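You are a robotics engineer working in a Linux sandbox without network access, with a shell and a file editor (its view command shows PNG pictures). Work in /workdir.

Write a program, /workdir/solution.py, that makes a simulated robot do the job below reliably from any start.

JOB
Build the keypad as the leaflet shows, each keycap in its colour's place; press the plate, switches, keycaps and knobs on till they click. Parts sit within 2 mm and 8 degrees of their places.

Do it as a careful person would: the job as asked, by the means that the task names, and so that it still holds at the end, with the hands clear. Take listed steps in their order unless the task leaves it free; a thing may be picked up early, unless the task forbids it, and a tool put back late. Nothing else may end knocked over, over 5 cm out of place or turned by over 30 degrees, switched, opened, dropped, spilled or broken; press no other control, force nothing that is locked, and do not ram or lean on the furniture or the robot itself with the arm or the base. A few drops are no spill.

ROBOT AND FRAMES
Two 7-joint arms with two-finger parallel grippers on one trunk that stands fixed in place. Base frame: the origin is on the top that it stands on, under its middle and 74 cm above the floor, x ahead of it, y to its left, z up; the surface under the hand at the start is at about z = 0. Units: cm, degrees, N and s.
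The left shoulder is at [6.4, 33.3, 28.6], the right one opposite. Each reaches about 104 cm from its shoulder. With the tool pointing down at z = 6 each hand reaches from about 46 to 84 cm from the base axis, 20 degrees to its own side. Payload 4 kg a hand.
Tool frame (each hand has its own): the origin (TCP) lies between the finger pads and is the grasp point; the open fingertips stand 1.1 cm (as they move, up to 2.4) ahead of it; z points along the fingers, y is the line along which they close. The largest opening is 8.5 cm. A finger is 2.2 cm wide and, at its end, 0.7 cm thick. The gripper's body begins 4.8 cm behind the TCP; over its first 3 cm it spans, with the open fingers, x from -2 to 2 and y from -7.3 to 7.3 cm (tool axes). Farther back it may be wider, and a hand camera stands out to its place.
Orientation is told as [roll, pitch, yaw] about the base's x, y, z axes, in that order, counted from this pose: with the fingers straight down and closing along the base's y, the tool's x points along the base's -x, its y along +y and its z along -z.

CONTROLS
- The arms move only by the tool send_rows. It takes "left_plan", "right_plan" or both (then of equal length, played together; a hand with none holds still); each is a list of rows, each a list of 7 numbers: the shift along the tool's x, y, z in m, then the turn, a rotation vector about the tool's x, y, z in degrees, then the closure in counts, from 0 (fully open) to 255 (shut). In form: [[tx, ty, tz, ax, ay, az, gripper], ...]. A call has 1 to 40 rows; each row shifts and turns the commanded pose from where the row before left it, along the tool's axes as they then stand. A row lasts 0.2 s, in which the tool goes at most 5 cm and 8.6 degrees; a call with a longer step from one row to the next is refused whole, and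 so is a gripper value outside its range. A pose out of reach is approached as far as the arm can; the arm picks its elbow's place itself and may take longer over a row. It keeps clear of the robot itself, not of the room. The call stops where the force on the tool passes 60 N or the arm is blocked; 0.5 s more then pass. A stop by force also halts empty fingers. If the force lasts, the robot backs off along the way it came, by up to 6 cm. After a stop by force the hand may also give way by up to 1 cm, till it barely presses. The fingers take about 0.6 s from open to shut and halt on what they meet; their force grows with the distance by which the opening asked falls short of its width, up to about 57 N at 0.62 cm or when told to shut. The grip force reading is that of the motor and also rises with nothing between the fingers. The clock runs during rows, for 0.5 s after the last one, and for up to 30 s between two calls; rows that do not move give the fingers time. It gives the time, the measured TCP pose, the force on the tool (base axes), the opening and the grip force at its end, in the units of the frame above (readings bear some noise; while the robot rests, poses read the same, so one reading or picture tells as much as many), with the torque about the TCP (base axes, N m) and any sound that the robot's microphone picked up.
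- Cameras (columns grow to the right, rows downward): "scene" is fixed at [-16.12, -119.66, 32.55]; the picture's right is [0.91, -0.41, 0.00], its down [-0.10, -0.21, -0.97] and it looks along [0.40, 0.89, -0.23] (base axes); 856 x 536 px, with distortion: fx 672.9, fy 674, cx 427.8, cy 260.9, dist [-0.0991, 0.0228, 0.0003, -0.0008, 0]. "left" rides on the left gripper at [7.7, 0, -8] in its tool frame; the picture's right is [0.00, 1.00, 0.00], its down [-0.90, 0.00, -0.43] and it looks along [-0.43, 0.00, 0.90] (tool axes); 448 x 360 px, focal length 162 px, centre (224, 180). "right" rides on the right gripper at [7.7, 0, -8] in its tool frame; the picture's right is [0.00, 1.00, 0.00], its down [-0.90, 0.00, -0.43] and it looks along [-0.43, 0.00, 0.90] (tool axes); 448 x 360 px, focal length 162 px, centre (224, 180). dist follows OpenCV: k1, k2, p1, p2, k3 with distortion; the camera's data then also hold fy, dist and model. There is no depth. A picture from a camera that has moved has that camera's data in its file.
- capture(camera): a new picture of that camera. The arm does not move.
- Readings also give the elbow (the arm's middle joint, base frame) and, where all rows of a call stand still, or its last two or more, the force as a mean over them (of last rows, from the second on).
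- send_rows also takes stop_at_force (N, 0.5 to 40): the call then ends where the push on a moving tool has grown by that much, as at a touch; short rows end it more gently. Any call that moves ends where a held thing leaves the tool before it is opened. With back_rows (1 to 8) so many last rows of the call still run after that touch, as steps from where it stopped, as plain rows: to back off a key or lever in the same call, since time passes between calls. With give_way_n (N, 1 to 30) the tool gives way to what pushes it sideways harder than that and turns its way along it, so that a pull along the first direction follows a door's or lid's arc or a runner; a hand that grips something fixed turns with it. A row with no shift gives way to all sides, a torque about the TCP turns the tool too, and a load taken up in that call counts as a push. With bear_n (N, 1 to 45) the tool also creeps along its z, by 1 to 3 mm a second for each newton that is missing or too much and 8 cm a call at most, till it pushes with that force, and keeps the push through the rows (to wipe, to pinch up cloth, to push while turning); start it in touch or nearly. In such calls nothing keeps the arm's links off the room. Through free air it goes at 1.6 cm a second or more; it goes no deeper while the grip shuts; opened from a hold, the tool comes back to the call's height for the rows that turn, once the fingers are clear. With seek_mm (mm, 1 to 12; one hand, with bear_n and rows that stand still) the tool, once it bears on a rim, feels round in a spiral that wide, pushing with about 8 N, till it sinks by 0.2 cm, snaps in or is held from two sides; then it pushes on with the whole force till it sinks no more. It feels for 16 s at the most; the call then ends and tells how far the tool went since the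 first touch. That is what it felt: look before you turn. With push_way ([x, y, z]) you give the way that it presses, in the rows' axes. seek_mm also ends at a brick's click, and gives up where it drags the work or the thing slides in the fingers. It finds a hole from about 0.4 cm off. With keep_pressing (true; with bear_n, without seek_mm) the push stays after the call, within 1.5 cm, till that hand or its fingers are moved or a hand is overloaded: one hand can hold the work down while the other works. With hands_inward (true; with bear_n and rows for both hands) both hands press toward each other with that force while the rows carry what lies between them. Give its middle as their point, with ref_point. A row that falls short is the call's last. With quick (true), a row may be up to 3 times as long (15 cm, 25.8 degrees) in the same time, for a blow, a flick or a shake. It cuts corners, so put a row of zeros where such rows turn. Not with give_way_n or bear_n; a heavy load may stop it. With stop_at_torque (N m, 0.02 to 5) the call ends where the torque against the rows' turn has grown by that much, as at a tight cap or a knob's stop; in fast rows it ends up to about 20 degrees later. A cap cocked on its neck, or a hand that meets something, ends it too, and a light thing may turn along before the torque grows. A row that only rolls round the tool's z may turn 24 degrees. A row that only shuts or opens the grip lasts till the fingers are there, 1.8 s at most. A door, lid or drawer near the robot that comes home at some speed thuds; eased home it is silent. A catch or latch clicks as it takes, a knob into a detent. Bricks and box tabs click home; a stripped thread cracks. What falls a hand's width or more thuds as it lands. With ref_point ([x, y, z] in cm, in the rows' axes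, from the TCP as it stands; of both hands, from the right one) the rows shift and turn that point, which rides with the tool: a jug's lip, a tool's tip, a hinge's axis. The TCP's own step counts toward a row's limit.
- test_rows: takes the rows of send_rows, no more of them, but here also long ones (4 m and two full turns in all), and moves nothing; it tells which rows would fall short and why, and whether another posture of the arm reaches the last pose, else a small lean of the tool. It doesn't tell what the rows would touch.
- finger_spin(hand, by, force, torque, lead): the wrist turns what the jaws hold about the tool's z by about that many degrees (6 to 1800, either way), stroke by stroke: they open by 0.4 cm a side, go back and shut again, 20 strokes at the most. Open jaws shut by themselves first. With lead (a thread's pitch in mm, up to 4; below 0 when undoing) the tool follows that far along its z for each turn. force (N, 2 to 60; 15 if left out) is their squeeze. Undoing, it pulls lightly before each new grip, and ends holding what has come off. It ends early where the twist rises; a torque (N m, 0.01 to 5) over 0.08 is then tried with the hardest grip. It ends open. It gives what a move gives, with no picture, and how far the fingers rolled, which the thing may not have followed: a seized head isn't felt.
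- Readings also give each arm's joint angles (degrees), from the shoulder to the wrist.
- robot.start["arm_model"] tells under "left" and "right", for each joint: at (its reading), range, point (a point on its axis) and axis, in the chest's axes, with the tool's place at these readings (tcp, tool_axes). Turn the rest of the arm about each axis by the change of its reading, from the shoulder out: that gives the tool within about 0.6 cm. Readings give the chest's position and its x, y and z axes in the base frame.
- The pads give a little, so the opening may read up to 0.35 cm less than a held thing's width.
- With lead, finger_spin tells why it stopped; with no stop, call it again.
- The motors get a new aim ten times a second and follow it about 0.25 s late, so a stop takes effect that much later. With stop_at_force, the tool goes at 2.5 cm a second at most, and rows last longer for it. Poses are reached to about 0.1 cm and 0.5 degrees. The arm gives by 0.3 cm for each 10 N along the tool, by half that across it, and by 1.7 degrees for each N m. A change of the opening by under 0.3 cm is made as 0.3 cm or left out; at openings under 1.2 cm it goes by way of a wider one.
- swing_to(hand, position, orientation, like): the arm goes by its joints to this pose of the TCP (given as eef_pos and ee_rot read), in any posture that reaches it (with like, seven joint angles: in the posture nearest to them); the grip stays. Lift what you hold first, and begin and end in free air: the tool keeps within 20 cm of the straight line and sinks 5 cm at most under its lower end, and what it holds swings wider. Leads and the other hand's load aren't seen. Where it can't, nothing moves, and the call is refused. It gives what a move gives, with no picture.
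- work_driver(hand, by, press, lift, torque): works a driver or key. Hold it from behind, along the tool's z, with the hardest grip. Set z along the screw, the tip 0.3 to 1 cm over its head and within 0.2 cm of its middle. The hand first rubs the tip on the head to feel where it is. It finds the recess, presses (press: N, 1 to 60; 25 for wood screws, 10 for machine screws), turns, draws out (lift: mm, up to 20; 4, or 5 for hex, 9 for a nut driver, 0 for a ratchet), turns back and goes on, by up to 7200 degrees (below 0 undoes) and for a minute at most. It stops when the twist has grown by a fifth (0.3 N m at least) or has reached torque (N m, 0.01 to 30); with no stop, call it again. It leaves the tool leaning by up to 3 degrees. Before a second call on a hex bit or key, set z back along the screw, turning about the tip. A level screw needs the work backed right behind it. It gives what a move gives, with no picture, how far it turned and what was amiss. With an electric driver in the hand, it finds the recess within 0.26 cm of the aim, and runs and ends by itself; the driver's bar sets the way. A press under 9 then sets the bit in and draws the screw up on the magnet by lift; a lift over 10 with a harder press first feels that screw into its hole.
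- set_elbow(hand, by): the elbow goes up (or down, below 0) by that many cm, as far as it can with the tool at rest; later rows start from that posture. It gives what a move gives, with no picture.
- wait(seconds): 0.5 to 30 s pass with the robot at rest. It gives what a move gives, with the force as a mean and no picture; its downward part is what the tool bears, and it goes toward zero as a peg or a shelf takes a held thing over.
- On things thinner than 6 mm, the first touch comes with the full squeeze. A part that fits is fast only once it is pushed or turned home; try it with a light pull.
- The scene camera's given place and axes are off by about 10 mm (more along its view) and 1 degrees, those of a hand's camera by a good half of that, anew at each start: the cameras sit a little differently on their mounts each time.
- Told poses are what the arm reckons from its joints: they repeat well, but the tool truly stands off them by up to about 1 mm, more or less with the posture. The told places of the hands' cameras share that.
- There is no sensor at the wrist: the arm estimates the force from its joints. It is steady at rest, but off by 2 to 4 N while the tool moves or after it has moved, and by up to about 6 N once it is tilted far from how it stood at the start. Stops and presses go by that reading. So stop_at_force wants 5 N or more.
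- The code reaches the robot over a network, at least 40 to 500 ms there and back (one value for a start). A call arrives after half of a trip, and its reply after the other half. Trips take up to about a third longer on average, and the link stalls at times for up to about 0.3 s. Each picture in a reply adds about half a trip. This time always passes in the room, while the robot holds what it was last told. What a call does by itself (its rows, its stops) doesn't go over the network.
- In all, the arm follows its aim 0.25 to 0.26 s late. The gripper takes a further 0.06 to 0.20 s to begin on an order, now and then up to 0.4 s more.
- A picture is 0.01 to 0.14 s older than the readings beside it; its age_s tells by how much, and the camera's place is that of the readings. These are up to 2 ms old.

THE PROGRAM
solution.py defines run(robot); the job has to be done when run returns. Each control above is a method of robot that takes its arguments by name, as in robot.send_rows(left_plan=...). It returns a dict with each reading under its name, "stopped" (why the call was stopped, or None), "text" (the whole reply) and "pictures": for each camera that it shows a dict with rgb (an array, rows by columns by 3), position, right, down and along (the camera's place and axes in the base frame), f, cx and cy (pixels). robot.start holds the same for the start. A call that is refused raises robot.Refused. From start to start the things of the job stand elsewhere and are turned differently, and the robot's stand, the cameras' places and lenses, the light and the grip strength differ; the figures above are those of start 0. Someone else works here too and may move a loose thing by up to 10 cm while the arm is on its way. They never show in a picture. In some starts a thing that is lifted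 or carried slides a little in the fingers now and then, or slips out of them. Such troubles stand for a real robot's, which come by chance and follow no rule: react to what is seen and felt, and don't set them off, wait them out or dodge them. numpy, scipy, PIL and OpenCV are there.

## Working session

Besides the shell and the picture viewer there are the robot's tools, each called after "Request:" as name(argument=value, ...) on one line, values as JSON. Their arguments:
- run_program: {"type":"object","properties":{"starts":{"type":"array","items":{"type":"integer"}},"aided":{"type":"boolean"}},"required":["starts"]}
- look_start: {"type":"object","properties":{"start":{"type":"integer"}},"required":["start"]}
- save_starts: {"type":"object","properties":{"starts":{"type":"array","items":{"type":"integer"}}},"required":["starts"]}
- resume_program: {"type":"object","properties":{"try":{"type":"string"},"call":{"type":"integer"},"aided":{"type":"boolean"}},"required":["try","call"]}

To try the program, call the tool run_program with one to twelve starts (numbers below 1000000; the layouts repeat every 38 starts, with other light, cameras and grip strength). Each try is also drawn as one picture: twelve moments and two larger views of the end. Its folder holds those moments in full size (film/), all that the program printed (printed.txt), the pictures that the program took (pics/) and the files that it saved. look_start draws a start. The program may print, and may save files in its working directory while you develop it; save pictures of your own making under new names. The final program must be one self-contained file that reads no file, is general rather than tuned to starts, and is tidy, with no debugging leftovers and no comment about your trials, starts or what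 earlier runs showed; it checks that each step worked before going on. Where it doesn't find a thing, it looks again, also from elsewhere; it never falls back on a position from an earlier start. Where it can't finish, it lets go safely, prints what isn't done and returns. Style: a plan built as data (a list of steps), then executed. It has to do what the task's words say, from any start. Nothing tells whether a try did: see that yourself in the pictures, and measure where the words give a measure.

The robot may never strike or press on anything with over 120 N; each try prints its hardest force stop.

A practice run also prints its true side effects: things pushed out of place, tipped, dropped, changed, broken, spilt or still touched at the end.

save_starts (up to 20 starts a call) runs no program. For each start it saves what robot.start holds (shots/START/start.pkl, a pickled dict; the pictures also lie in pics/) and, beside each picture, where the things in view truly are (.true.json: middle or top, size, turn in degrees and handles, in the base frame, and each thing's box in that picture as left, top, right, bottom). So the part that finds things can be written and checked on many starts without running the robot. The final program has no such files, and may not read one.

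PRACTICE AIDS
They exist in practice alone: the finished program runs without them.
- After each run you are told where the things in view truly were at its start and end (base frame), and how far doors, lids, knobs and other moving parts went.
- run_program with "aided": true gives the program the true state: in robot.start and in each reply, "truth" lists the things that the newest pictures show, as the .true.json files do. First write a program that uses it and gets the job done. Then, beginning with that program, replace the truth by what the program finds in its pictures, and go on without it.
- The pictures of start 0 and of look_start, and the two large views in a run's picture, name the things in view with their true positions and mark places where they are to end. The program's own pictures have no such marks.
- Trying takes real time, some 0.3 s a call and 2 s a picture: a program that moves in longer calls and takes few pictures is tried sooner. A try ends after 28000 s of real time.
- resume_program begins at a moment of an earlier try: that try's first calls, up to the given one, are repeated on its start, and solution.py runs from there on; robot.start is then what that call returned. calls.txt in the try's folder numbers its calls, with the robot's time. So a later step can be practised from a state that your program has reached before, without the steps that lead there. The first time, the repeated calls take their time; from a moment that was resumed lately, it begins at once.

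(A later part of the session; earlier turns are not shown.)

```bash
cd /workdir && cat src/40_parts.py
```

```text
# ---------------------------------------------------------------- the small parts, and their poses in pictures

class Kind:
    """The shape of a small part: a stack of bands round its z axis, about the middle of its height.

    blocks lists (half width, bottom, top) of solids that enclose it. profile lists (half width, height, paint of
    the band that ends there) from the bottom up.
    """

    long = False

    def __init__(self, name, sides, blocks, profile):
        self.name, self.sides, self.blocks = name, sides, blocks
        halves, heights = np.array([ring[:2] for ring in profile]).T
        self.half, self.low, self.high = halves.max(), heights.min(), heights.max()
        angles = 2 * np.pi * (np.arange(sides + 1) - 0.5) / sides
        ring = np.c_[np.cos(angles), np.sin(angles)] / np.cos(np.pi / sides) ** (1 if sides == 4 else 0.5)
        rings = np.array([np.c_[ring * half, np.full(sides + 1, z)] for half, z in zip(halves, heights)])
        self.quads = np.stack([rings[:-1, :-1], rings[:-1, 1:], rings[1:, 1:], rings[1:, :-1]], 2).reshape(-1, 4, 3)
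        self.normals = unit(np.cross(self.quads[:, 2] - self.quads[:, 0], self.quads[:, 3] - self.quads[:, 1]))
        self.points = rings.reshape(-1, 3)
        band, side = np.divmod(np.arange(len(self.quads)), sides)
        flat = np.abs(self.normals[:, 2]) > 0.999
        _, first, facet = np.unique(band * sides + np.where(flat, 0, side), return_index=True, return_inverse=True)
        self.facet = facet + 1          # each flat piece has one colour; 0 is the background
        self.paints = np.array([""] + [profile[b + 1][2] for b in band[first]])
        self.palette = np.unique(self.paints[1:])
        self.facet_normals = np.vstack([np.zeros(3), self.normals[first]])

    def solids(self, T, slack=0.0):
        return [Box(T, (-half - slack, -half - slack, low - slack), (half + slack, half + slack, high + slack),
                    slack if self.sides == 4 else half + slack) for half, low, high in self.blocks]

    def symmetric(self, T, like):
        """The pose nearest to like in which the part looks as it does in T."""
        R = T[:3, :3].T @ like[:3, :3]
        roll = np.degrees(np.arctan2(R[1, 0] - R[0, 1], R[0, 0] + R[1, 1]))
        return T @ pose(R=turn(Z, 90 * round(roll / 90) if self.sides == 4 else roll))

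    def drawn(self, T, lens, size, fine):
        """The facet at each point of a square picture, fine times finer than its pixels. T is in the camera."""
        eye = apply(inverse(T), np.zeros(3))
        shown = np.flatnonzero(np.einsum("ij,ij->i", eye - self.quads[:, 0], self.normals) > 0)
        z = self.quads[shown][:, (0, 2), 2]
        shown = shown[np.argsort(-np.maximum(np.maximum(z.min(1) - eye[2], eye[2] - z.max(1)), 0), kind="stable")]
        local = apply(T, self.quads[shown])
        pixels = np.round(16 * (fine * (lens * local[..., :2] / local[..., 2:] + size / 2) - 0.5)).astype(np.int32)
        image = np.zeros((size * fine,) * 2, np.uint8)
        for quad, facet in zip(pixels, self.facet[shown].tolist()):
            cv2.fillConvexPoly(image, quad, facet, shift=4)
        return image


SWITCH = Kind("switch", 4, [(0.78, -0.45, 0.2), (0.62, -0.6, 0.57), (0.2, -0.925, 0.925)], [
    (0, -0.92, ""), (0.14, -0.8, "black"), (0.14, -0.56, "black"), (0.6, -0.56, "black"),
    (0.67, -0.4, "black"), (0.67, -0.095, "black"), (0.78, -0.095, "white"), (0.78, -0.015, "white"),
    (0.73, -0.015, "white"), (0.54, 0.565, "white"), (0.3, 0.565, "white"), (0.13, 0.565, "red"),
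    (0.13, 0.925, "red"), (0, 0.925, "red")])
KEYCAP = Kind("keycap", 4, [(0.9, -0.55, 0.2), (0.8, 0.2, 0.55)], [
    (0, -0.42, ""), (0.22, -0.42, "socket"), (0.37, -0.55, "socket"), (0.88, -0.55, "own"),
    (0.85, 0.08, "own"), (0.74, 0.53, "own"), (0, 0.53, "own")])
KNOB = Kind("knob", 16, [(1.0, -0.85, 0.85)], [
    (0, -0.8, ""), (0.3, -0.8, "black"), (0.42, -0.85, "socket"), (0.98, -0.85, "metal"), (0.98, -0.58, "metal"),
    (1.03, -0.56, "knurl"), (1.03, 0.55, "knurl"), (0.98, 0.57, "knurl"), (0.98, 0.75, "metal"),
    (0.9, 0.83, "metal"), (0, 0.83, "metal")])


SUITS = {
    "black": {"black": 1, "white": 0.3}, "white": {"white": 1, "black": 0.3, "red": 0.3},
    "red": {"red": 1, "white": 0.3, "black": 0.3}, "own": {"own": 1, "white": 0.45, "black": 0.45},
    "socket": {"own": 1, "white": 0.7, "black": 1, "wood": 0.3},
    "metal": {"white": 1, "wood": 0.45, "black": 0.2}, "knurl": {"white": 0.85, "wood": 0.45, "black": 0.6}}


def slopes(image):
    """The gradient of a picture (rows x columns x channels x 2)."""
    return np.stack([cv2.Sobel(image, -1, *way, scale=0.125).reshape(image.shape) for way in ((1, 0), (0, 1))], -1)


def directions(slope, grain):
    """The direction of the edge at each pixel, as a vector of twice its angle; near 1 long at a clear edge."""
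    x, y = slope[..., 0], slope[..., 1]
    return np.stack([(x * x - y * y).sum(-1), (2 * x * y).sum(-1)], -1) / ((x * x + y * y).sum(-1) + grain)[..., None]


class Patch:
    """The piece of a picture round a point, as a camera would see it that is aimed at that point."""

    SCALE = 14.0        # pixels a cm

    def __init__(self, shot, point, size):
        self.shot, self.size = shot, size
        eye = shot.camera[:3, 3]
        along = unit(point - eye)
        right = unit(np.cross(shot.camera[:3, 1], along))
        self.camera = pose(eye, np.c_[right, np.cross(along, right), along])
        self.depth = np.linalg.norm(point - eye)
        self.lens = self.SCALE * self.depth
        ticks = (np.arange(size) + 0.5 - size / 2) / self.SCALE
        self.local = np.stack([*np.meshgrid(ticks, ticks), np.full((size, size), self.depth)], -1)
        pixels = shot.project(apply(self.camera, self.local))
        self.rgb, self.free = sample(shot.rgb, pixels), np.float32(sample(shot.free, pixels) > 0.99)
        self.pixels, self.grain = pixels, (0.012 + 0.02 * np.median(self.rgb)) ** 2

    def project(self, points):
        local = apply(inverse(self.camera), points)
        return self.lens * local[..., :2] / local[..., 2:] + (self.size - 1) / 2

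    def evidence(self, kind, colour):
        """For each of the kind's paints, from -1 to 1: how well each pixel suits it."""
        suits = [[SUITS[paint].get("own" if tint == colour else tint, 0.0) for paint in kind.palette] for tint in TINTS]
        return (2 * sample(self.shot.tints, self.pixels) @ np.float32(suits) - 1) * self.free[..., None]

    def matches(self, kind, colour, attitudes):
        """How well the part suits the patch in each attitude, at every second pixel (rows x columns x attitudes)."""
        size, centre = 36, self.camera[:3, :3].T
        labels = np.array([kind.drawn(pose(Z * self.depth, centre @ R), self.lens, size, 1) for R in attitudes])
        paints = np.float32(kind.paints[:, None] == kind.palette)
        stripes = (kind.paints == "knurl") * (np.arange(len(paints)) % 2)
        looks = np.float32(np.c_[0.35 * kind.facet_normals, 0.5 * stripes, paints])[labels]
        outlines = directions(slopes(looks.reshape(-1, size, looks.shape[-1])), 0.03).reshape(*labels.shape, 2)
        stamps = np.concatenate([0.5 * paints[labels], outlines], 3).transpose(0, 3, 1, 2)
        seen = directions(slopes(self.rgb), self.grain) * self.free[..., None]
        layers = np.dstack([self.evidence(kind, colour), blurred(seen.astype(np.float32), 1.0)])
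        windows = np.lib.stride_tricks.sliding_window_view(layers, (size, size), (0, 1))[::2, ::2]
        return windows.reshape(*windows.shape[:2], -1) @ stamps.reshape(len(stamps), -1).T / self.SCALE ** 2

    def explain(self, kind, colour, T, room):
        """Draws a part over the background round it, with the colours that suit the picture best.

        Gives that drawing's slopes, what it leaves unexplained, the weight of each pixel, the points that
        the pixels show, and the areas (cm2) in which it explains the picture's edges and its tints.
        """
        n, fine = self.size, 3
        local = inverse(self.camera) @ T
        labels = kind.drawn(local, self.lens, n, fine)
        cells = labels.reshape(n, fine, n, fine).transpose(0, 2, 1, 3).reshape(n * n, -1)
        count = len(kind.paints)
        cover = np.bincount((np.arange(n * n)[:, None] * count + cells).ravel(), minlength=n * n * count)
        cover = cover.reshape(n, n, count)
        facets = 1 + np.flatnonzero(cover.sum((0, 1))[1:])
        cover = blurred(np.float32(cover[..., facets]) / fine ** 2, 0.85)
        inside = cover.sum(2, keepdims=True)
        middle = labels[1::fine, 1::fine]
        first = np.searchsorted(kind.facet, np.maximum(middle, 1))
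        normals, anchors = kind.normals[first] @ local[:3, :3].T, apply(local, kind.quads[first, 0])
        far = np.clip((normals * anchors).sum(2) / np.minimum((normals * self.local).sum(2), -1e-3),
                      *(local[2, 3] + np.array([-1.2, 1.2])) / self.depth)
        far = (blurred(far * (middle > 0), 0.8) + 1e-3 * local[2, 3] / self.depth) / (
            blurred(1.0 * (middle > 0), 0.8) + 1e-3)
        points = apply(self.camera, self.local * far[..., None])
        weight = self.free * (inside[..., 0] > 0.02)
        weight[weight > 0] = ~room.hides(self.camera[:3, 3], points[weight > 0], 0.3)
        outside = (self.free[..., None] * np.exp(-inside / 0.03)).astype(np.float32)
        ground = (blurred(self.rgb * outside, 1.6) + 1e-3 * blurred(self.rgb * outside, 5) + 1e-9) / (
            blurred(outside, 1.6) + 1e-3 * blurred(outside, 5) + 2e-9)
        A = cover[weight > 0]
        same = np.float32(kind.paints[facets][:, None] == kind.paints[facets])
        ridge = 0.3 * (np.eye(len(facets)) - same / same.sum(1)) + 1e-4 * np.eye(len(facets))
        colours = np.linalg.solve(A.T @ A + ridge, A.T @ (self.rgb - (1 - inside) * ground)[weight > 0])
        colours = np.clip(colours, 0, 1.05).astype(np.float32)
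        misfit = self.rgb - (1 - inside) * ground - cover @ colours
        drawn = slopes(cover @ colours) - slopes(inside) * ground[..., None]
        seen = slopes(self.rgb)
        edges = np.log((self.grain + (seen ** 2).sum((2, 3))) / (self.grain + ((seen - drawn) ** 2).sum((2, 3))))
        paint = (cover @ np.float32(kind.paints[facets][:, None] == kind.palette) * self.evidence(kind, colour)).sum(2)
        return drawn, misfit, weight, points, np.tensordot([edges, paint], weight) / self.SCALE ** 2


@dataclass
class Fit:
    """The pose of a small part, and how well it explains the pictures."""
    pose: np.ndarray
    gains: np.ndarray           # for each picture: of edges, and of tints

    @property
    def score(self):
        return self.gains.mean(0).sum()

    @property
    def convincing(self):
        return self.score > 2.2 and self.gains[:, 0].mean() > 1.2


def refine(kind, colour, shots, guess, doubt, room, start=None):
    """Fits a small part to several pictures, each of which may be off by the error of its told pose."""
    T = guess if start is None else start
    patches = [Patch(shot, T[:3, 3], 48) for shot in shots]
    offsets, gains = np.zeros((len(shots), 2)), np.zeros((len(shots), 2))
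    prior = np.linalg.inv(doubt)
    for _ in range(12):
        H = np.diag(np.r_[np.zeros(6), np.full(offsets.size, 1 / 0.04 ** 2)])
        H[:6, :6] = prior
        pull = np.r_[prior @ difference(guess, T), -offsets.ravel() / 0.04 ** 2]
        for k, patch in enumerate(patches):
            across = patch.camera[:3, :2]
            drawn, misfit, weight, points, gains[k] = patch.explain(kind, colour, shifted(T, across @ offsets[k]), room)
            use = weight > 0
            if use.sum() < 30:
                continue
            push = -patch.SCALE * drawn[use] @ across.T
            J = np.zeros((use.sum(), 3, len(H)))
            J[..., :3], J[..., 3:6] = push, np.cross((points[use] - T[:3, 3])[:, None], push)
            J[..., 6 + 2 * k:8 + 2 * k] = push @ across
            error = (misfit[use] ** 2).mean(1)
            noise = 2 * np.median(error) + 0.01 ** 2
            trust = np.repeat(1 / (noise + error / 3) / 12, 3)
            J = J.reshape(-1, len(H))
            H, pull = H + J.T @ (J * trust[:, None]), pull + J.T @ (trust * misfit[use].ravel())
        step = np.linalg.solve(H, pull)
        step *= min(1.4, 0.15 / np.linalg.norm(step[:6]))
        T, offsets = nudged(T, step[:6]), offsets + step[6:].reshape(-1, 2)
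        if np.linalg.norm(step[:6]) < 0.006:
            break
    return Fit(T, gains)


def attitudes(kind):
    """The ways in which a part may lie, about 15 degrees apart."""
    def tipped(tilts, rolls, yaws):
        return [turn(Z, yaw) @ turn(X, tilt) @ turn(Z, roll) for tilt in tilts for roll in rolls for yaw in yaws]

    square = kind.sides == 4
    return np.array(tipped((0, 180), (0,), range(0, 90 if square else 1, 10))
                    + tipped((15, 30, 45, 60, 75, 92, 110, 125, 140), (0,), range(0, 360, 12))
                    + tipped((25, 45) if square else (), (22, 45, 68), range(0, 360, 24)))


def search(kind, colour, shots, near, room, tries=6):
    """The poses that suit the pictures best, for a part that lies within 1 cm of a point."""
    ways = attitudes(kind)
    places = near + np.stack(np.meshgrid(*[np.arange(-0.9, 0.95, 0.15)] * 3), -1).reshape(-1, 3)
    places = places[room.distance(places) > 0.3] if room.distance(places).max() > 0.3 else places
    total = 0
    for shot in shots:
        patch = Patch(shot, near, 72)
        matches = patch.matches(kind, colour, ways)
        column, row = np.clip(np.round((patch.project(places) - 17.5) / 2).astype(int), 0, len(matches) - 1).T
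        total = total + matches[row, column]
    starts = []
    for k in np.argsort(-total.max(0)):
        T = pose(places[total[:, k].argmax()], ways[k])
        if all(apart(kind.symmetric(T, other), other)[1] > 22 for other in starts):
            starts.append(T)
        if len(starts) == tries:
            break
    fits = [refine(kind, colour, shots, T, spread(0.5, 20), room) for T in starts]
    return sorted(fits, key=lambda fit: -fit.score)


def socket_end(T, shots):
    """1 where the pictures show a knob's socket in its underside as T has it, -1 where in its top, else 0."""
    ring = np.array([(np.cos(a), np.sin(a), 0) for a in np.radians(np.arange(0, 360, 20))])
    votes = 0.0
    for shot in shots:
        slant = unit(shot.camera[:3, 3] - T[:3, 3]) @ T[:3, 2]
        face = apply(T, np.array([0.1, 0.22, 0.34, 0.58, 0.68])[:, None, None] * ring + Z * np.sign(slant) * KNOB.high)
        if abs(slant) > 0.45 and shot.sees(face).all():
            light = np.log(sample(shot.rgb, shot.project(face)).mean(2) + 0.05)
            votes += slant * (1 if np.sqrt(np.mean((light[:3] - light[3:].mean(0)) ** 2)) < 0.17 else -1)
    return int(np.sign(votes))
```

```bash
cd /workdir && cat src/50_bench.py
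```

```text
# ---------------------------------------------------------------- what lies on the bench

# The kit's frame lies on the bench under the middle of the case, with x toward the leaflet and y along the case.
BOARD = ((-5.7, -32, 0), (13.3, 32, 1))
FIXTURES = ([((8, y - 0.5, 1), (11.2, y + 0.5, 2.2)) for y in (-18.9, -6.3, 6.3, 18.9)]
            + [((x - 0.5, 15.8, 1), (x + 0.5, 28.4, 1.45)) for x in (-2.8, 2.8)]
            + [((a * x, b * y, 1), (a * 3, b * 11.5, 1.7))
               for a in (1, -1) for b in (1, -1) for x, y in ((2.4, 9.2), (0.9, 10.9))])
LEAFLET_WIDTH, LEAFLET_SLOPE, LEAFLET_LEAN = 42.0, 32.0, 33.0
CLUTTER = 9.0           # nothing else near the kit is taller
CELL = 0.25


class Slab:
    """The shape of a long part, as boxes. level is the height of its underside as the kit is laid out."""

    long = True

    def __init__(self, name, level, blocks):
        self.name, self.level, self.blocks = name, level, blocks
        self.points = np.vstack([skin(low, high, 0.8) for low, high in blocks])

    def solids(self, T, slack=0.0):
        return [Box(T, np.subtract(low, slack), np.add(high, slack)) for low, high in self.blocks]


CASE = Slab("case", 1.0, [((-2.3, -10.8, 0), (2.3, 10.8, CASE_HEIGHT))] + [
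    ((-0.2, y - 0.2, 0), (0.2, y + 0.2, 1.8)) for y in PINS])
CIRCUIT_BOARD = Slab("circuit board", 2.2, [((-2.3, -10.7, 0), (2.3, 10.7, BOARD_HEIGHT))] + [
    ((-half, y - half, 0), (half, y + half, top)) for y in SHAFTS for half, top in ((0.65, 0.85), (0.36, 2.6))])
PLATE = Slab("plate", 2.2, [((-2.3, -10.8, 0), (2.3, 10.8, PLATE_HEIGHT))])


def level_grid(frame, low, high, height):
    """Points on a level plane, a CELL apart (x by y by 3)."""
    x, y = np.meshgrid(*(np.arange(a, b, CELL) for a, b in zip(low, high)), indexing="ij")
    return apply(frame, np.stack([x, y, np.full_like(x, height)], -1))


def disc(radius):
    ticks = np.arange(-int(radius / CELL), int(radius / CELL) + 1) * CELL
    return np.hypot(*np.meshgrid(ticks, ticks)) <= radius


def mean_in(image, shape):
    return cv2.filter2D(np.float32(image), -1, np.float32(shape) / shape.sum(), borderType=cv2.BORDER_CONSTANT)


def spot_long_part(name, shot, height):
    """A rough pose of a long part that a picture from above shows, or None."""
    points = level_grid(np.eye(4), shot.camera[:2, 3] - 36, shot.camera[:2, 3] + 36, height + 0.5)
    wood, white, black, *hues = np.moveaxis(shot.tints, 2, 0)
    looks = {"circuit board": hues[list(HUES).index("green")], "plate": white * ramp(shot.light, -0.35, -0.1),
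             "case": (white + black) * ramp(shot.light, 0.0, -0.3)}[name]
    seen = shot.sees(points)
    image = np.float32(seen * sample(np.float32(looks), shot.project(points)))
    offsets = np.stack(np.meshgrid(*[np.arange(-52, 53) * CELL] * 2, indexing="ij"), -1)
    best, found = 0.3, None
    for yaw in range(-90, 90, 3):
        across, along = np.moveaxis(np.abs(offsets @ turn(Z, yaw)[:2, :2]), 2, 0)
        beyond = np.maximum(across - 2.25, along - 10.75)
        inside, around = (beyond < 0) & ((beyond > -1) | (name == "circuit board")), (beyond > 0) & (beyond < 1)
        score = cv2.filter2D(image, -1, np.float32(inside / inside.sum() - around / around.sum()))
        if score.max() > best:
            place = points[np.unravel_index(score.argmax(), score.shape)]
            best, found = score.max(), pose(np.r_[place[:2], height], turn(Z, yaw))
    return found


def outline_mask(shot, solids, slack=2):
    """1 where a picture shows these solids."""
    mask = np.zeros(shot.free.shape, np.uint8)
    for solid in solids:
        ahead = apply(inverse(shot.camera), solid.corners)
        pairs = [(a, b) for a in ahead for b in ahead if a[2] >= 1 > b[2]]
        ahead = np.array([a for a in ahead if a[2] >= 1] + [a + (b - a) * (a[2] - 1) / (a[2] - b[2]) for a, b in pairs])
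        if len(ahead):
            pixels = shot.project(apply(shot.camera, ahead))
            cv2.fillConvexPoly(mask, cv2.convexHull(np.round(pixels).astype(np.int32)), 1)
    return cv2.dilate(mask, np.ones((2 * slack + 1,) * 2, np.uint8))


class Carving:
    """What the pictures show at each point over the bench: wood through it, or something of which tint."""

    LEVELS = np.array([0.4, 0.9, 1.4, 1.9, 2.4, 2.9, 3.5, 4.5, 6.0, 7.5])
    LOW, HIGH = np.array([-19.0, -47.0]), np.array([24.0, 47.0])

    def __init__(self, kit, shots, solids, board, leaflet):
        """solids are the kit's grey things, board is the green one."""
        self.kit = kit
        self.points = np.array([level_grid(kit, self.LOW, self.HIGH, level) for level in self.LEVELS])
        self.sums = np.zeros(self.points.shape[:3] + (len(TINTS),), np.float32)
        base = Room([Box(kit, *BOARD)])
        for shot in shots:
            image = shot.tints * (shot.free * (1 - outline_mask(shot, leaflet)))[..., None]
            grey, green = 1 - outline_mask(shot, solids), 1 - outline_mask(shot, board)
            for tint in ("white", "black", "yellow"):
                image[..., TINTS.index(tint)] *= grey * green
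            image[..., TINTS.index("green")] *= green
            for level, points, sums in zip(self.LEVELS, self.points, self.sums):
                depth = apply(inverse(shot.camera), points)[..., 2]
                weight = (depth > 3) * np.minimum(1, (22 / np.linalg.norm(points - shot.camera[:3, 3], axis=2)) ** 2)
                if level < BOARD[1][2]:
                    weight *= ~base.hides(shot.camera[:3, 3], points.reshape(-1, 3), 0).reshape(weight.shape)
                sums += sample(image, shot.project(points)) * np.float32(weight)[..., None]
        self.wood, self.stuff = self.sums[..., 0], self.sums[..., 1:].sum(3)
        self.full = (self.stuff + 0.1 > 2 * self.wood) & (self.wood < 1.0)
        beside = Room([Box(kit, BOARD[0], (*BOARD[1][:2], 9)), *leaflet]).distance(self.points[1]) > 0.3
        core = ndimage.binary_opening(self.full[1] & beside, disc(1.6))
        self.bulky = ndimage.binary_dilation(core, disc(0.75)) & self.full[:2].any(0) & beside

    def lumps(self):
        """The small things: the middle of each, and how much of it has each tint."""
        share = self.sums[:7, ..., 1:] / (self.stuff + 2 * self.wood + 0.25)[:7, ..., None]
        inside = np.array([mean_in(layer, disc(0.55)) for layer in share])
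        around = np.array([mean_in(layer.sum(2), disc(2.0) & ~np.pad(disc(1.5), 2)) for layer in share])
        firm = ndimage.uniform_filter1d(inside.sum(3) - 0.7 * around, 2, 0, mode="constant")
        firm[:, ndimage.binary_dilation(self.bulky, disc(0.5))] = 0
        found = []
        while firm.max() > 0.45:
            index = np.unravel_index(firm.argmax(), firm.shape)
            place = self.points[index] - 0.25 * Z
            found.append((place, dict(zip(TINTS[1:], inside[index] / inside[index].sum()))))
            firm[:, np.linalg.norm(self.points[0, ..., :2] - place[:2], axis=2) < 1.6] = 0
        return found

    def leaflet_foot(self):
        """The frame in the middle of the leaflet's lower edge, or None."""
        share = self.stuff[2] / (self.stuff[2] + 2 * self.wood[2] + 0.1)
        x, y = np.meshgrid(np.arange(-12, 13) * CELL, np.abs(np.arange(-90, 91)) * CELL - LEAFLET_WIDTH / 2,
                           indexing="ij")
        front, ends = np.sign(x) * (np.abs(x) < 1.1) * (y < 0), -np.sign(y) * (np.abs(y) < 1.6) * (x > 0)
        score = sum(cv2.filter2D(share, -1, np.float32(k / np.abs(k).sum())) for k in (front, ends))
        score[apply(inverse(self.kit), self.points[2])[..., 0] < BOARD[1][0]] = 0
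        place = self.points[2][np.unravel_index(score.argmax(), score.shape)]
        return pose(place * (1, 1, 0), self.kit[:3, :3]) if score.max() > 0.4 else None

    def clutter(self):
        """Whatever else stands round the kit, or may stand where no picture shows the bench."""
        full = np.logical_and.accumulate(np.r_[[self.bulky], self.full[1:]], 0)
        tops = np.r_[0, self.LEVELS[1:], CLUTTER][full.sum(0)]
        return Heap(self.kit @ pose(np.r_[self.LOW, 0]), ndimage.grey_opening(tops, footprint=disc(0.5)))


class Heap:
    """An obstacle that is given by its height over each CELL."""

    def __init__(self, frame, tops):
        self.pose, self.tops = frame, tops
        free = tops[..., None] <= np.arange(0, CLUTTER + 2, 2 * CELL)
        steps = np.array([CELL, CELL, 2 * CELL])
        self.field = np.float32(ndimage.distance_transform_edt(free, steps) - CELL / 2
                                - ndimage.distance_transform_edt(~free, steps))
        self.steps, self.corners = steps, apply(frame, corners((0, 0, 0), np.r_[np.array(tops.shape) * CELL, CLUTTER]))

    def distance(self, points):
        local = (points - self.pose[:3, 3]) @ self.pose[:3, :3]
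        index = np.clip(np.round(local / self.steps).astype(int), 0, np.array(self.field.shape) - 1)
        return np.maximum(self.field[tuple(index.T)], local[:, 2] - CLUTTER)

    def entry(self, eye, rays):
        lengths = np.arange(2, 24, 1.0)
        inside = (self.distance((eye + lengths[:, None, None] * rays).reshape(-1, 3)) < -0.3).reshape(len(lengths), -1)
        return np.where(inside.any(0), lengths[inside.argmax(0)], np.inf)


def leaflet_solids(foot, slack=0.0):
    half = LEAFLET_WIDTH / 2 + slack
    return [Box(foot @ pose(R=turn(Y, LEAFLET_LEAN)), (-slack, -half, 0), (10, half, LEAFLET_SLOPE + slack)),
            Box(foot, (-slack, -half, 0), (20, half, 0.3))]


def read_colours(shots, foot):
    """The keycaps' colours from left to right, as the leaflet's rows of six patches show them, or None."""
    sheet = foot @ pose(R=turn(Y, LEAFLET_LEAN - 90))
    points = level_grid(sheet, (0, -LEAFLET_WIDTH / 2), (LEAFLET_SLOPE, LEAFLET_WIDTH / 2), 0)
    votes = {}
    for shot in shots:
        image = sample(shot.tints, shot.project(points)) * shot.sees(points)[..., None]
        patches = []
        for hue in HUES:
            _, _, stats, middles = cv2.connectedComponentsWithStats(np.uint8(image[..., TINTS.index(hue)] > 0.5))
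            patches.append(middles[1:][(stats[1:, 4] >= 5) & (stats[1:, 4] < 80)] * CELL)
        for seed in patches[0] if all(len(middles) for middles in patches) else ():
            row = np.array([middles[np.linalg.norm(middles - seed, axis=1).argmin()] for middles in patches])
            order = np.argsort(-row[:, 0])
            steps = np.diff(row[order], axis=0)
            if np.abs(steps - steps.mean(0)).max() < 0.3 * abs(steps.mean(0)[0]):
                colours = tuple(np.array(list(HUES))[order].tolist())
                votes[colours] = votes.get(colours, 0) + 1
    best = max(votes, key=votes.get, default=None)
    return best if best and votes[best] >= max(2, 0.7 * sum(votes.values())) else None


@dataclass(eq=False)
class Part:
    """A part of the keypad, or with no kind a lump that wasn't recognised."""
    kind: object
    colour: str
    pose: np.ndarray
    failures: list = field(default_factory=list)        # the tool's poses in grasps that came to nothing

    @property
    def place(self):
        return self.pose[:3, 3]

    @property
    def long(self):
        return bool(self.kind) and self.kind.long

    @property
    def tilt(self):
        return angle(self.pose[:3, 2], Z)

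    def solids(self, slack=0.0):
        return self.kind.solids(self.pose, slack) if self.kind else [Box(self.pose, (-0.9, -0.9, -1), (0.9, 0.9, 0.6), 0.9)]


def best_shots(shots, point, room, count):
    """The nearest pictures that show a point and what is round it, from different sides."""
    round_it = point + np.vstack([np.eye(3), -np.eye(3)[:2]]) * 0.8
    ways = {shot: shot.camera[:3, 3] - point for shot in shots
            if shot.sees(round_it).all() and not room.hides(shot.camera[:3, 3], round_it[2:3], 0.3).any()}
    chosen = []
    while ways and len(chosen) < count:
        shot = min(ways, key=lambda s: np.linalg.norm(ways[s]) * (1 + sum(
            np.exp(-(angle(ways[s], other.camera[:3, 3] - point) / 20) ** 2) for other in chosen)))
        chosen.append(shot)
        del ways[shot]
    return chosen


def recognise(options, place, shots, room, tries):
    """The part that the pictures show at a place, of the kinds and colours that it may have, or None."""
    fits = [(search(kind, colour, shots, place, room, tries)[0], kind, colour) for kind, colour in options if shots]
    fits = [(fit.score, Part(kind, colour, fit.pose)) for fit, kind, colour in fits if fit.convincing]
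    return max(fits, key=lambda fit: fit[0])[1] if fits else None


def around(frame, low, high, top, far=150):
    """Four boxes round a rectangle."""
    return [Box(frame, (*a, 0), (*b, top)) for a, b in (
        ((-far, -far), (low[0], far)), ((high[0], -far), (far, far)),
        ((-far, -far), (far, low[1])), ((-far, high[1]), (far, far)))]


class Bench:
    """What is known of the things on the bench."""

    LYING = 3.0         # no small part that lies about is taller

    def __init__(self, shoulders):
        self.top = Box(np.eye(4), (-100, -150, -10), (100, 150, 0))
        self.stand, self.berth = ([
            *(rod(shoulder * (1, 1, 0), shoulder + 3 * Z, Hand.LINK + more) for shoulder in shoulders),
            Box(np.eye(4), (-13, -6.5 - more, 0), (7.5 + more, 6.5 + more, 13 + more)),
            rod(12 * Z, 80 * Z - 16 * X, 2.5 + more)] for more in (0, Hand.BERTH))
        self.others = [Box(np.eye(4), (-100, -150, 0), (100, 150, 21)), Box(np.eye(4), (45, -150, 0), (100, 150, 60))]
        self.kit = self.keypad = None   # keypad is the pose of the case
        self.board, self.fixtures, self.leaflet = [], [], []
        self.loose = []                 # the parts that lie about
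        self.fitted = []                # the parts of the keypad, with their poses in its frame

    def lay_out(self, poses):
        """Takes the poses of the long parts. What stands round the kit stays unknown."""
        self.keypad = poses[CASE.name]
        self.kit = pose(self.keypad[:3, 3] * (1, 1, 0), turn(Z, heading(self.keypad[:3, 0])))
        self.fitted = [Part(CASE, None, np.eye(4))]
        self.loose = [Part(kind, None, poses[kind.name]) for kind in (CIRCUIT_BOARD, PLATE)]
        self.board, self.fixtures = [Box(self.kit, *BOARD)], [Box(self.kit, *box) for box in FIXTURES]
        self.leaflet = [solid for y in (-7, 7) for solid in leaflet_solids(self.kit @ pose((BOARD[1][0], y, 0)), 0.5)]
        self.others = [Box(self.kit, (Carving.HIGH[0], -150, 0), (100, 150, 60)), *around(self.kit, *BOARD, CLUTTER)]

    def carve(self, shots, hidden):
        parts = self.built() + [part for part in self.loose if part.long]
        grey = [solid for part in parts if part.kind in (CASE, PLATE) for solid in part.solids()]
        green = [solid for part in parts if part.kind is CIRCUIT_BOARD for solid in part.solids()]
        small = [solid for part in parts if not part.long for solid in part.solids()]
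        return Carving(self.kit, shots, self.fixtures + grey, green, hidden + small)

    def map_out(self, shots):
        """Finds the leaflet and what else stands round the kit. Gives the frame at the leaflet's foot, or None."""
        foot = self.carve(shots, []).leaflet_foot()
        if foot is not None:
            self.leaflet = leaflet_solids(foot, 0.3)
            self.others = [self.others[0], self.carve(shots, self.leaflet).clutter(),
                           *around(self.kit, Carving.LOW, Carving.HIGH, CLUTTER)]
        return foot

    def take_stock(self, shots):
        """Adds the small parts that the pictures show and that aren't known yet."""
        room, known = self.blinds(), Room(self.stand + self.leaflet)
        self.loose = [part for part in self.loose if part.kind or not best_shots(shots, part.place, room, 1)]
        for place, shares in self.carve(shots, self.leaflet).lumps():
            if known.gap(place) < 1.0 or room.gap(place) < -0.2 or self.nearest(place) < 1.2:
                continue
            colour = max(HUES, key=shares.get)
            options = [(KEYCAP, colour)] if shares[colour] > 0.3 else []
            if shares[colour] < 0.6 or colour == "red":
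                options += [(SWITCH, None), (KNOB, None)]
            part = recognise(options, place - 0.2 * Z, best_shots(shots, place, room, 4), room, 3)
            if part and self.nearest(part.place) > 1.4:
                self.loose.append(part)
            elif self.nearest(place) > 2.2:
                self.loose.append(Part(None, colour if shares[colour] > 0.3 else None, pose(place)))

    def nearest(self, place):
        """How far the nearest known small part lies from a place."""
        return min((np.linalg.norm((part.place - place)[:2]) for part in self.loose if not part.long),
                   default=np.inf)

    def built(self):
        return [Part(part.kind, part.colour, self.keypad @ part.pose) for part in self.fitted]

    def standing(self):
        """All that rises from the bench and the kit's board, but for the loose parts."""
        return self.berth + self.others + self.fixtures + self.leaflet + [
            solid for part in self.built() for solid in part.solids()]

    def solids(self, without=None, slack=0.0):
        return [self.top] + self.board + self.standing() + [
            solid for part in self.loose if part is not without for solid in part.solids(slack)]

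    def blinds(self, without=None):
        """What is known to hide a part."""
        return Room([self.top] + self.board + self.stand + self.fixtures + self.leaflet + [
            solid for part in self.built() + self.loose if part.kind and part is not without for solid in part.solids()])

    def blankets(self):
        """Covers over all that may lie about and over the keypad, for the hands to travel above."""
        covers = [Box(np.eye(4), (-100, -150, 0), (100, 150, self.LYING))]
        if self.fitted:
            top = max(part.place[2] + part.kind.points[:, 2].max() for part in self.fitted)
            covers.append(Box(self.keypad, (-2.4, -10.9, 0), (2.4, 10.9, top)))
        return covers

    def settled(self, kind, T):
        """A pose found in pictures, set right on the bench or the kit's board where it lies on one of them."""
        if angle(T[:3, 2], Z) < 7 and min(abs(T[2, 3] + kind.low - level) for level in (0, BOARD[1][2])) < 0.3:
            T = pose(T[:3, 3], turn(Z, heading(T[:3, 0])))
        gaps = apply(T, kind.points)[:, 2].min() - np.array([0, BOARD[1][2]])
        gap = gaps[np.abs(gaps).argmin()]
        return shifted(T, -gap * Z) if abs(gap) < 0.3 else T

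    def spots(self, without):
        """The freest places on the kit's board, for laying a part down."""
        places = level_grid(self.kit, np.add(BOARD[0][:2], 2.5), np.subtract(BOARD[1][:2], 2.5), BOARD[1][2])
        places = places[::2, ::2].reshape(-1, 3)
        others = Room(self.solids(without)[2:])
        free = np.minimum(others.distance(places + 0.4 * Z, 4.0), others.distance(places + 5 * Z, 8.0) / 2)
        spots = []
        while free.max() > 2.0 and len(spots) < 14:
            spots.append(places[free.argmax()])
            free[np.linalg.norm(places - spots[-1], axis=1) < 4] = 0
        return spots
```

```bash
cd /workdir && cat src/60_grasps.py
```

```text
# ---------------------------------------------------------------- how to take a part, and where to bring it

CLEARANCE = 0.1         # the least gap between a pad and anything else
LEANS = range(-175, 181, 5)


def plane_grid(xs, zs):
    return np.stack(np.meshgrid(xs, zs), -1).reshape(-1, 2)


def pad_axes(lean):
    """The tool's x and z in the x-z plane of a part, as columns."""
    return facing(0, lean)[::2, ::2]


@dataclass(eq=False)
class Hold:
    """How the fingers take a kind of part. They close along the y of a frame that is the part's own, rolled."""
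    width: float
    asked: float            # the opening that is asked of the fingers
    face: tuple             # the half length, bottom and top of the strip on each side on which a pad bears
    rolls: range
    home: float = 0.0       # its height over the case's underside, when it is fitted
    slack: float = 0.0      # how far over that the fingers may have to let it go
    caught: float = 0.0     # if it stops higher than that over its home, it has missed its seat
    rests: tuple = ()       # each tilt at which it lies still, with the tilts from which it falls to it

    @functools.lru_cache(None)
    def grips(self, lean):
        """Where the middle of the fingertips may stand (x, z) with the tool at a lean, and the cost of each place."""
        half, low, high = self.face
        long = half > 2
        face = plane_grid(np.linspace(-half, half, 217 if long else 17), np.linspace(low, high, 5))
        tips = plane_grid(np.arange(-7, 7.1, 0.5) if long else np.arange(-1.6, 1.61, 0.1), np.arange(-1.3, 1.31, 0.05))
        local = (face - tips[:, None]) @ pad_axes(lean)
        covered = ramp(np.abs(local[..., 0]), 1.1, 0.98) * ramp(local[..., 1], 0, -0.12)
        share = covered.mean(1) * max(1, half / 1.1)
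        off_centre = np.abs(covered @ face[:, 0] / (covered.sum(1) + 1e-9)) / half
        depth = -local[..., 1].min(1)
        good = share > 0.22
        return tips[good], (1.6 * (1 - np.sqrt(share)) + (1.5 if long else 0.5) * off_centre + 0.03 * depth)[good]

    def tool(self, lean, tips):
        """The tool's pose in the rolled frame."""
        R = facing(0, lean)
        return pose(np.array([tips[0], 0, tips[1]]) - R[:, 2] * tip_reach(self.width), R)


HOLDS = {
    CIRCUIT_BOARD: Hold(4.4, 4.0, (10.7, 0.0, BOARD_HEIGHT), range(90, 360, 180), CASE_HEIGHT, 0.22, 0.42),
    PLATE: Hold(4.6, 4.2, (10.8, 0.15, PLATE_HEIGHT), range(90, 360, 180), CASE_HEIGHT + BOARD_HEIGHT, 0.02, 0.32),
    SWITCH: Hold(1.52, 1.3, (0.78, -0.095, -0.015), range(0, 360, 90), 1.975, 0.3, 0.7, (
        (31, (31, 20, 40)), (0, (0,)), (75, (75, 65, 82)), (110, (110, 100)), (136, (136,)))),
    KEYCAP: Hold(1.8, 1.2, (0.88, -0.5, 0.3), range(0, 360, 90), 3.08, 0.0, 0.32, (
        (0, (0, 15, 30, 40)), (93, (93, 80, 100)), (113, (113,)), (180, (180,)))),
    KNOB: Hold(2.0, 1.2, (0.3, -0.55, 0.55), range(0, 360, 15), 3.4, 0.0, 0.8, (
        (0, (0, 15, 28)), (90, (90, 78, 102)), (180, (180,))))}
ANYHOW = Hold(1.2, 0.8, (0.6, -0.3, 0.4), range(0, 360, 15))        # in a level frame, however a small part lies


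class Section:
    """The room for the pads on both sides of a part, in the plane across their closing line."""

    STEP = 0.2
    OUTLINE = np.vstack([plane_grid(np.linspace(-1.1, 1.1, 9), [0]), plane_grid([-1.1, 1.1], -np.arange(0.3, 3.3, 0.3))])

    def __init__(self, frame, hold, opening, room):
        self.hold = hold
        self.low = -np.array([min(hold.face[0], 6) + 5.6, 5.0])
        xs, zs = (np.arange(low, -low + self.STEP, self.STEP) for low in self.low)
        ys = np.linspace(hold.width / 2, opening / 2 + 0.75, 5)
        points = np.stack(np.meshgrid(xs, np.r_[ys, -ys], zs, indexing="ij"), -1)
        self.gaps = np.float32(room.distance(apply(frame, points), 0.6).min(1).T)

    @functools.lru_cache(256)
    def blocked(self, lean):
        """For each of the hold's grips at a lean: infinite where the pads have no room, else 0."""
        tips, _ = self.hold.grips(lean)
        if not len(tips):
            return np.zeros(0)
        outlines = tips[:, None] + self.OUTLINE @ pad_axes(lean).T
        return np.where(sample(self.gaps, (outlines - self.low) / self.STEP).min(1) >= CLEARANCE, 0, np.inf)


def hover(T, opening, blankets, load=NOTHING):
    """T, lifted over the blankets; the pads keep to their planes."""
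    up = unit(Z - T[2, 1] * T[:3, 1])
    points = apply(T, np.vstack([finger_points(round(opening, 1)), palm_points(round(opening, 1)), load]))
    lift = max(1.5, (Bench.LYING + 0.6 - points[:, 2].min()) / up[2])
    while lift < 15 and blankets.gap(points + lift * up) < 0.55:
        lift += 0.25
    return shifted(T, lift * up)


def standing(kind, tilt):
    """The pose of a part that is tipped about its y and touches the level plane through the origin."""
    R = turn(Y, tilt)
    return pose(-Z * (kind.points @ R[2]).min(), R)


@dataclass(eq=False)
class Goal:
    """Where the rolled frame may be let go: in the pose release on any of the sites. It then falls to the pose rest."""
    sites: list
    release: np.ndarray
    rest: np.ndarray            # None in the keypad
    section: Section
    costs: dict                 # of each lean that it allows


@dataclass
class Move:
    """A way to take a part and to bring it somewhere."""
    hand: Hand
    hold: Hold
    opening: float
    start: np.ndarray           # the part's pose, rolled to suit its goal
    grip: np.ndarray            # the tool's pose in the part's frame
    goal: np.ndarray
    rest: np.ndarray            # the pose in which it then lies; None in the keypad


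class Planner:
    """Finds the moves that bring a loose part to its place in the keypad, by way of the bench where it has to."""

    CARES = ((1.05, 0.3), (0.6, 0.03))      # how much wider than a part the fingers open, and the berth of loose things

    def __init__(self, bench, hands, part, home):
        """hands are in the order of preference."""
        self.bench, self.hands, self.part, self.home, self.hold = bench, hands, part, home, HOLDS[part.kind]
        self.blankets = Room(bench.blankets())
        self.rooms = {(hand, berth): Room(bench.solids(part, berth) + other.body(parked=True))
                      for hand, other in (hands, hands[::-1]) for _, berth in self.CARES}
        self.budget = 30        # of poses on the bench from which to plan on

    def workable(self, hand, T, opening, berth, spare=0.0):
        """Whether a hand can come down to T and stand there, with some of its reach to spare."""
        room, opening = self.rooms[hand, berth], round(opening, 1)
        if not Chain.SPAN[0] + spare < hand.chain.span(T) < Chain.SPAN[1] - spare:
            return False
        if room.gap(apply(T, palm_points(opening)), 0.3) < 0.25:
            return False
        q = hand.chain.solve(T)
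        if q is None or hand.bulk_gap(T, q, room, opening) < 0.25:
            return False
        way = between(T, hover(T, opening, self.blankets), 0.8)
        postures = hand.chain.follow(q, way)
        return postures is not None and hand.chain.solve(way[-1]) is not None and all(
            hand.bulk_gap(A, posture, room, opening) > 0.2 and room.gap(apply(A, finger_points(opening))) > CLEARANCE / 2
            for A, posture in zip(way, postures))

    def seats(self):
        """The goals in the keypad. The camera is on the upper side, so that it looks down along the part."""
        hold, room = self.hold, self.rooms[self.hands[0], self.CARES[1][1]]
        if self.part.kind.long:
            costs = {lean: 0.025 * abs(lean) for lean in range(-10, 31, 5)}
        else:
            costs = {lean: 0.012 * abs(lean - 22) for lean in range(0, 41, 5)}
        sites = [self.home @ pose(R=turn(Z, roll)) for roll in (range(0, 360, 30) if self.part.kind is KNOB else (90, 270))]
        return [Goal([site], np.eye(4), None, Section(shifted(site, Z * (hold.slack + CLEARANCE)), hold,
                                                      hold.width + 0.8, room), costs) for site in sites]

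    def sites(self):
        """Level frames on free spots of the kit's board; first those in which the hand leans along the board."""
        spots = sorted(self.bench.spots(self.part), key=lambda spot: np.linalg.norm(spot - self.part.place))
        return [pose(spot, self.bench.kit[:3, :3] @ turn(Z, yaw)) for yaws in (
            (90, 270), (60, 120, 240, 300), (0, 180, 30, 150, 210, 330)) for spot in spots for yaw in yaws]

    def stage(self, hold, release, rest, tilt, cost):
        """A goal on the kit's board, with the rolled frame tipped by tilt."""
        slants = {lean: (lean - tilt + 180) % 360 - 180 for lean in LEANS}
        return Goal(self.sites, release, rest, Section(release, hold, 3.0, Room([self.bench.top])),
                    {lean: cost + 0.004 * abs(slant) for lean, slant in slants.items() if -40 <= slant <= 60})

    def stages(self):
        """The goals on the kit's board; the more upright the part comes to lie, the better."""
        kind, goals = self.part.kind, []
        for (rest, tilts), sign, drop in itertools.product(self.hold.rests, (1, -1), (0.0, 0.2, 0.4)):
            goals += [self.stage(self.hold, shifted(standing(kind, sign * tilt), drop * Z), standing(kind, sign * rest),
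                                 sign * tilt, 1.5 * (rest > 40) + 1.5 * (rest > 100) + 1.2 * drop + 0.008 * abs(tilt - rest))
                      for tilt in tilts if sign > 0 or 0 < tilt < 180]
        return goals

    def ideas(self, T, goals, play, berth):
        """The grips on the part in pose T that leave the pads room there and at a goal, with their costs."""
        hold, kind = goals[0].section.hold, self.part.kind
        for roll in hold.rolls:
            frame = pose(T[:3, 3]) if hold is ANYHOW else T @ pose(R=turn(Z, heading(T[2, :2]) if kind is KNOB else 0))
            frame = frame @ pose(R=turn(Z, roll))
            if abs(frame[2, 1]) > 0.75:
                continue
            inner = inverse(frame) @ T if hold is ANYHOW or kind.long else np.eye(4)    # the part in the frame
            opening = play + (2 * np.abs(apply(inner, kind.points)[:, 1]).max() if hold is ANYHOW else hold.width)
            section = Section(frame, hold, opening, self.rooms[self.hands[0], berth])
            ends = [goal for goal in goals if not kind.long or goal.sites[0][:3, 0] @ frame[:3, 0] > 0]
            for lean in LEANS:
                slant = angle(frame[:3, :3] @ facing(0, lean)[:, 2], -Z)
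                for goal in [goal for goal in ends if lean in goal.costs] if slant < 64 else ():
                    tips, costs = hold.grips(lean)
                    costs = costs + section.blocked(lean) + goal.section.blocked(lean)
                    if np.isfinite(costs).any():
                        grip = hold.tool(lean, tips[costs.argmin()])
                        failed = sum(np.all(np.less(apart(frame @ grip, old), (3, 20))) for old in self.part.failures)
                        cost = costs.min() + goal.costs[lean] + 0.004 * slant + 0.6 * failed + 0.3 * opening
                        yield cost, opening, frame, inner, grip, goal

    def moves(self, T, goals):
        """The workable moves from pose T, the best first."""
        for play, berth in self.CARES:
            rated, takes, tried = [], {}, set()
            for (cost, *idea, grip, goal), hand in itertools.product(self.ideas(T, goals, play, berth), self.hands):
                if goal.rest is None:
                    cost += 0.04 * max(hand.chain.span(goal.sites[0] @ grip) - 66, 0)
                rated.append((cost + 0.1 * self.hands.index(hand), hand, *idea, grip, goal))
            for _, hand, opening, frame, inner, grip, goal in sorted(rated, key=lambda idea: idea[0]):
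                key = (hand, *np.round(frame @ grip, 1).ravel())
                if key not in takes:
                    takes[key] = self.workable(hand, frame @ grip, opening, berth)
                for site in goal.sites if takes[key] else ():
                    end, rest = site @ goal.release, None if goal.rest is None else site @ goal.rest @ inner
                    key = (hand, rest is None or round(rest[2, 2], 1), *np.round(site[:3, 3]),
                           *np.round((end @ grip)[:3, :3], 1).ravel())
                    if key not in tried and self.workable(hand, end @ grip, opening - play + 0.8, berth, 1.0):
                        yield Move(hand, goal.section.hold, opening, frame @ inner, inverse(inner) @ grip, end @ inner, rest)
                    tried.add(key)

    def fingertip_pose(self, point):
        """The hand and the pose in which the lower edge of its shut fingertips stands on a point of the keypad."""
        options = []
        for hand, yaw, lean in itertools.product(self.hands, (90, 270), (*range(10, 41, 5), *range(-40, -9, 5))):
            R = self.home[:3, :3] @ facing(yaw, lean)
            T = pose(point - R @ (-0.85 * np.sign(lean), 0, tip_reach(0)), R)
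            options.append((abs(lean) + 0.3 * apart(T, hand.aim)[1] + 60 * self.hands.index(hand)
                            + 2 * max(hand.chain.span(T) - 66, 0), hand, T))
        return next(((hand, T) for _, hand, T in sorted(options, key=lambda option: option[0])
                     if self.workable(hand, shifted(T, 0.3 * Z), 0.0, self.CARES[1][1], 0.5)), None)

    def direct(self, T):
        return next(self.moves(T, self.seats), None)

    def detours(self, T):
        """The moves onto the kit's board: by the part's faces, else however the fingers can get at it."""
        yield from self.moves(T, self.stages)
        level = pose(Z * (T[2, 3] - apply(T, self.part.kind.points)[:, 2].min() + 0.1))
        yield from self.moves(T, [self.stage(ANYHOW, level, shifted(level, -0.1 * Z), 0, 0)])

    def first_move(self, T, depth=3):
        """The first move of a whole way from pose T into the keypad, or None."""
        move, hopeless = self.direct(T), []
        if move or not depth or self.part.kind.long:
            return move
        for move in self.detours(T):
            if any(np.all(np.less(apart(move.rest, other), (1, 10))) for other in hopeless):
                continue
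            self.budget -= 1
            if self.first_move(move.rest, 0 if move.rest[2, 2] > 0.7 else depth - 1):
                return move
            hopeless.append(move.rest)
            if self.budget <= 0:
                break
        return None
```

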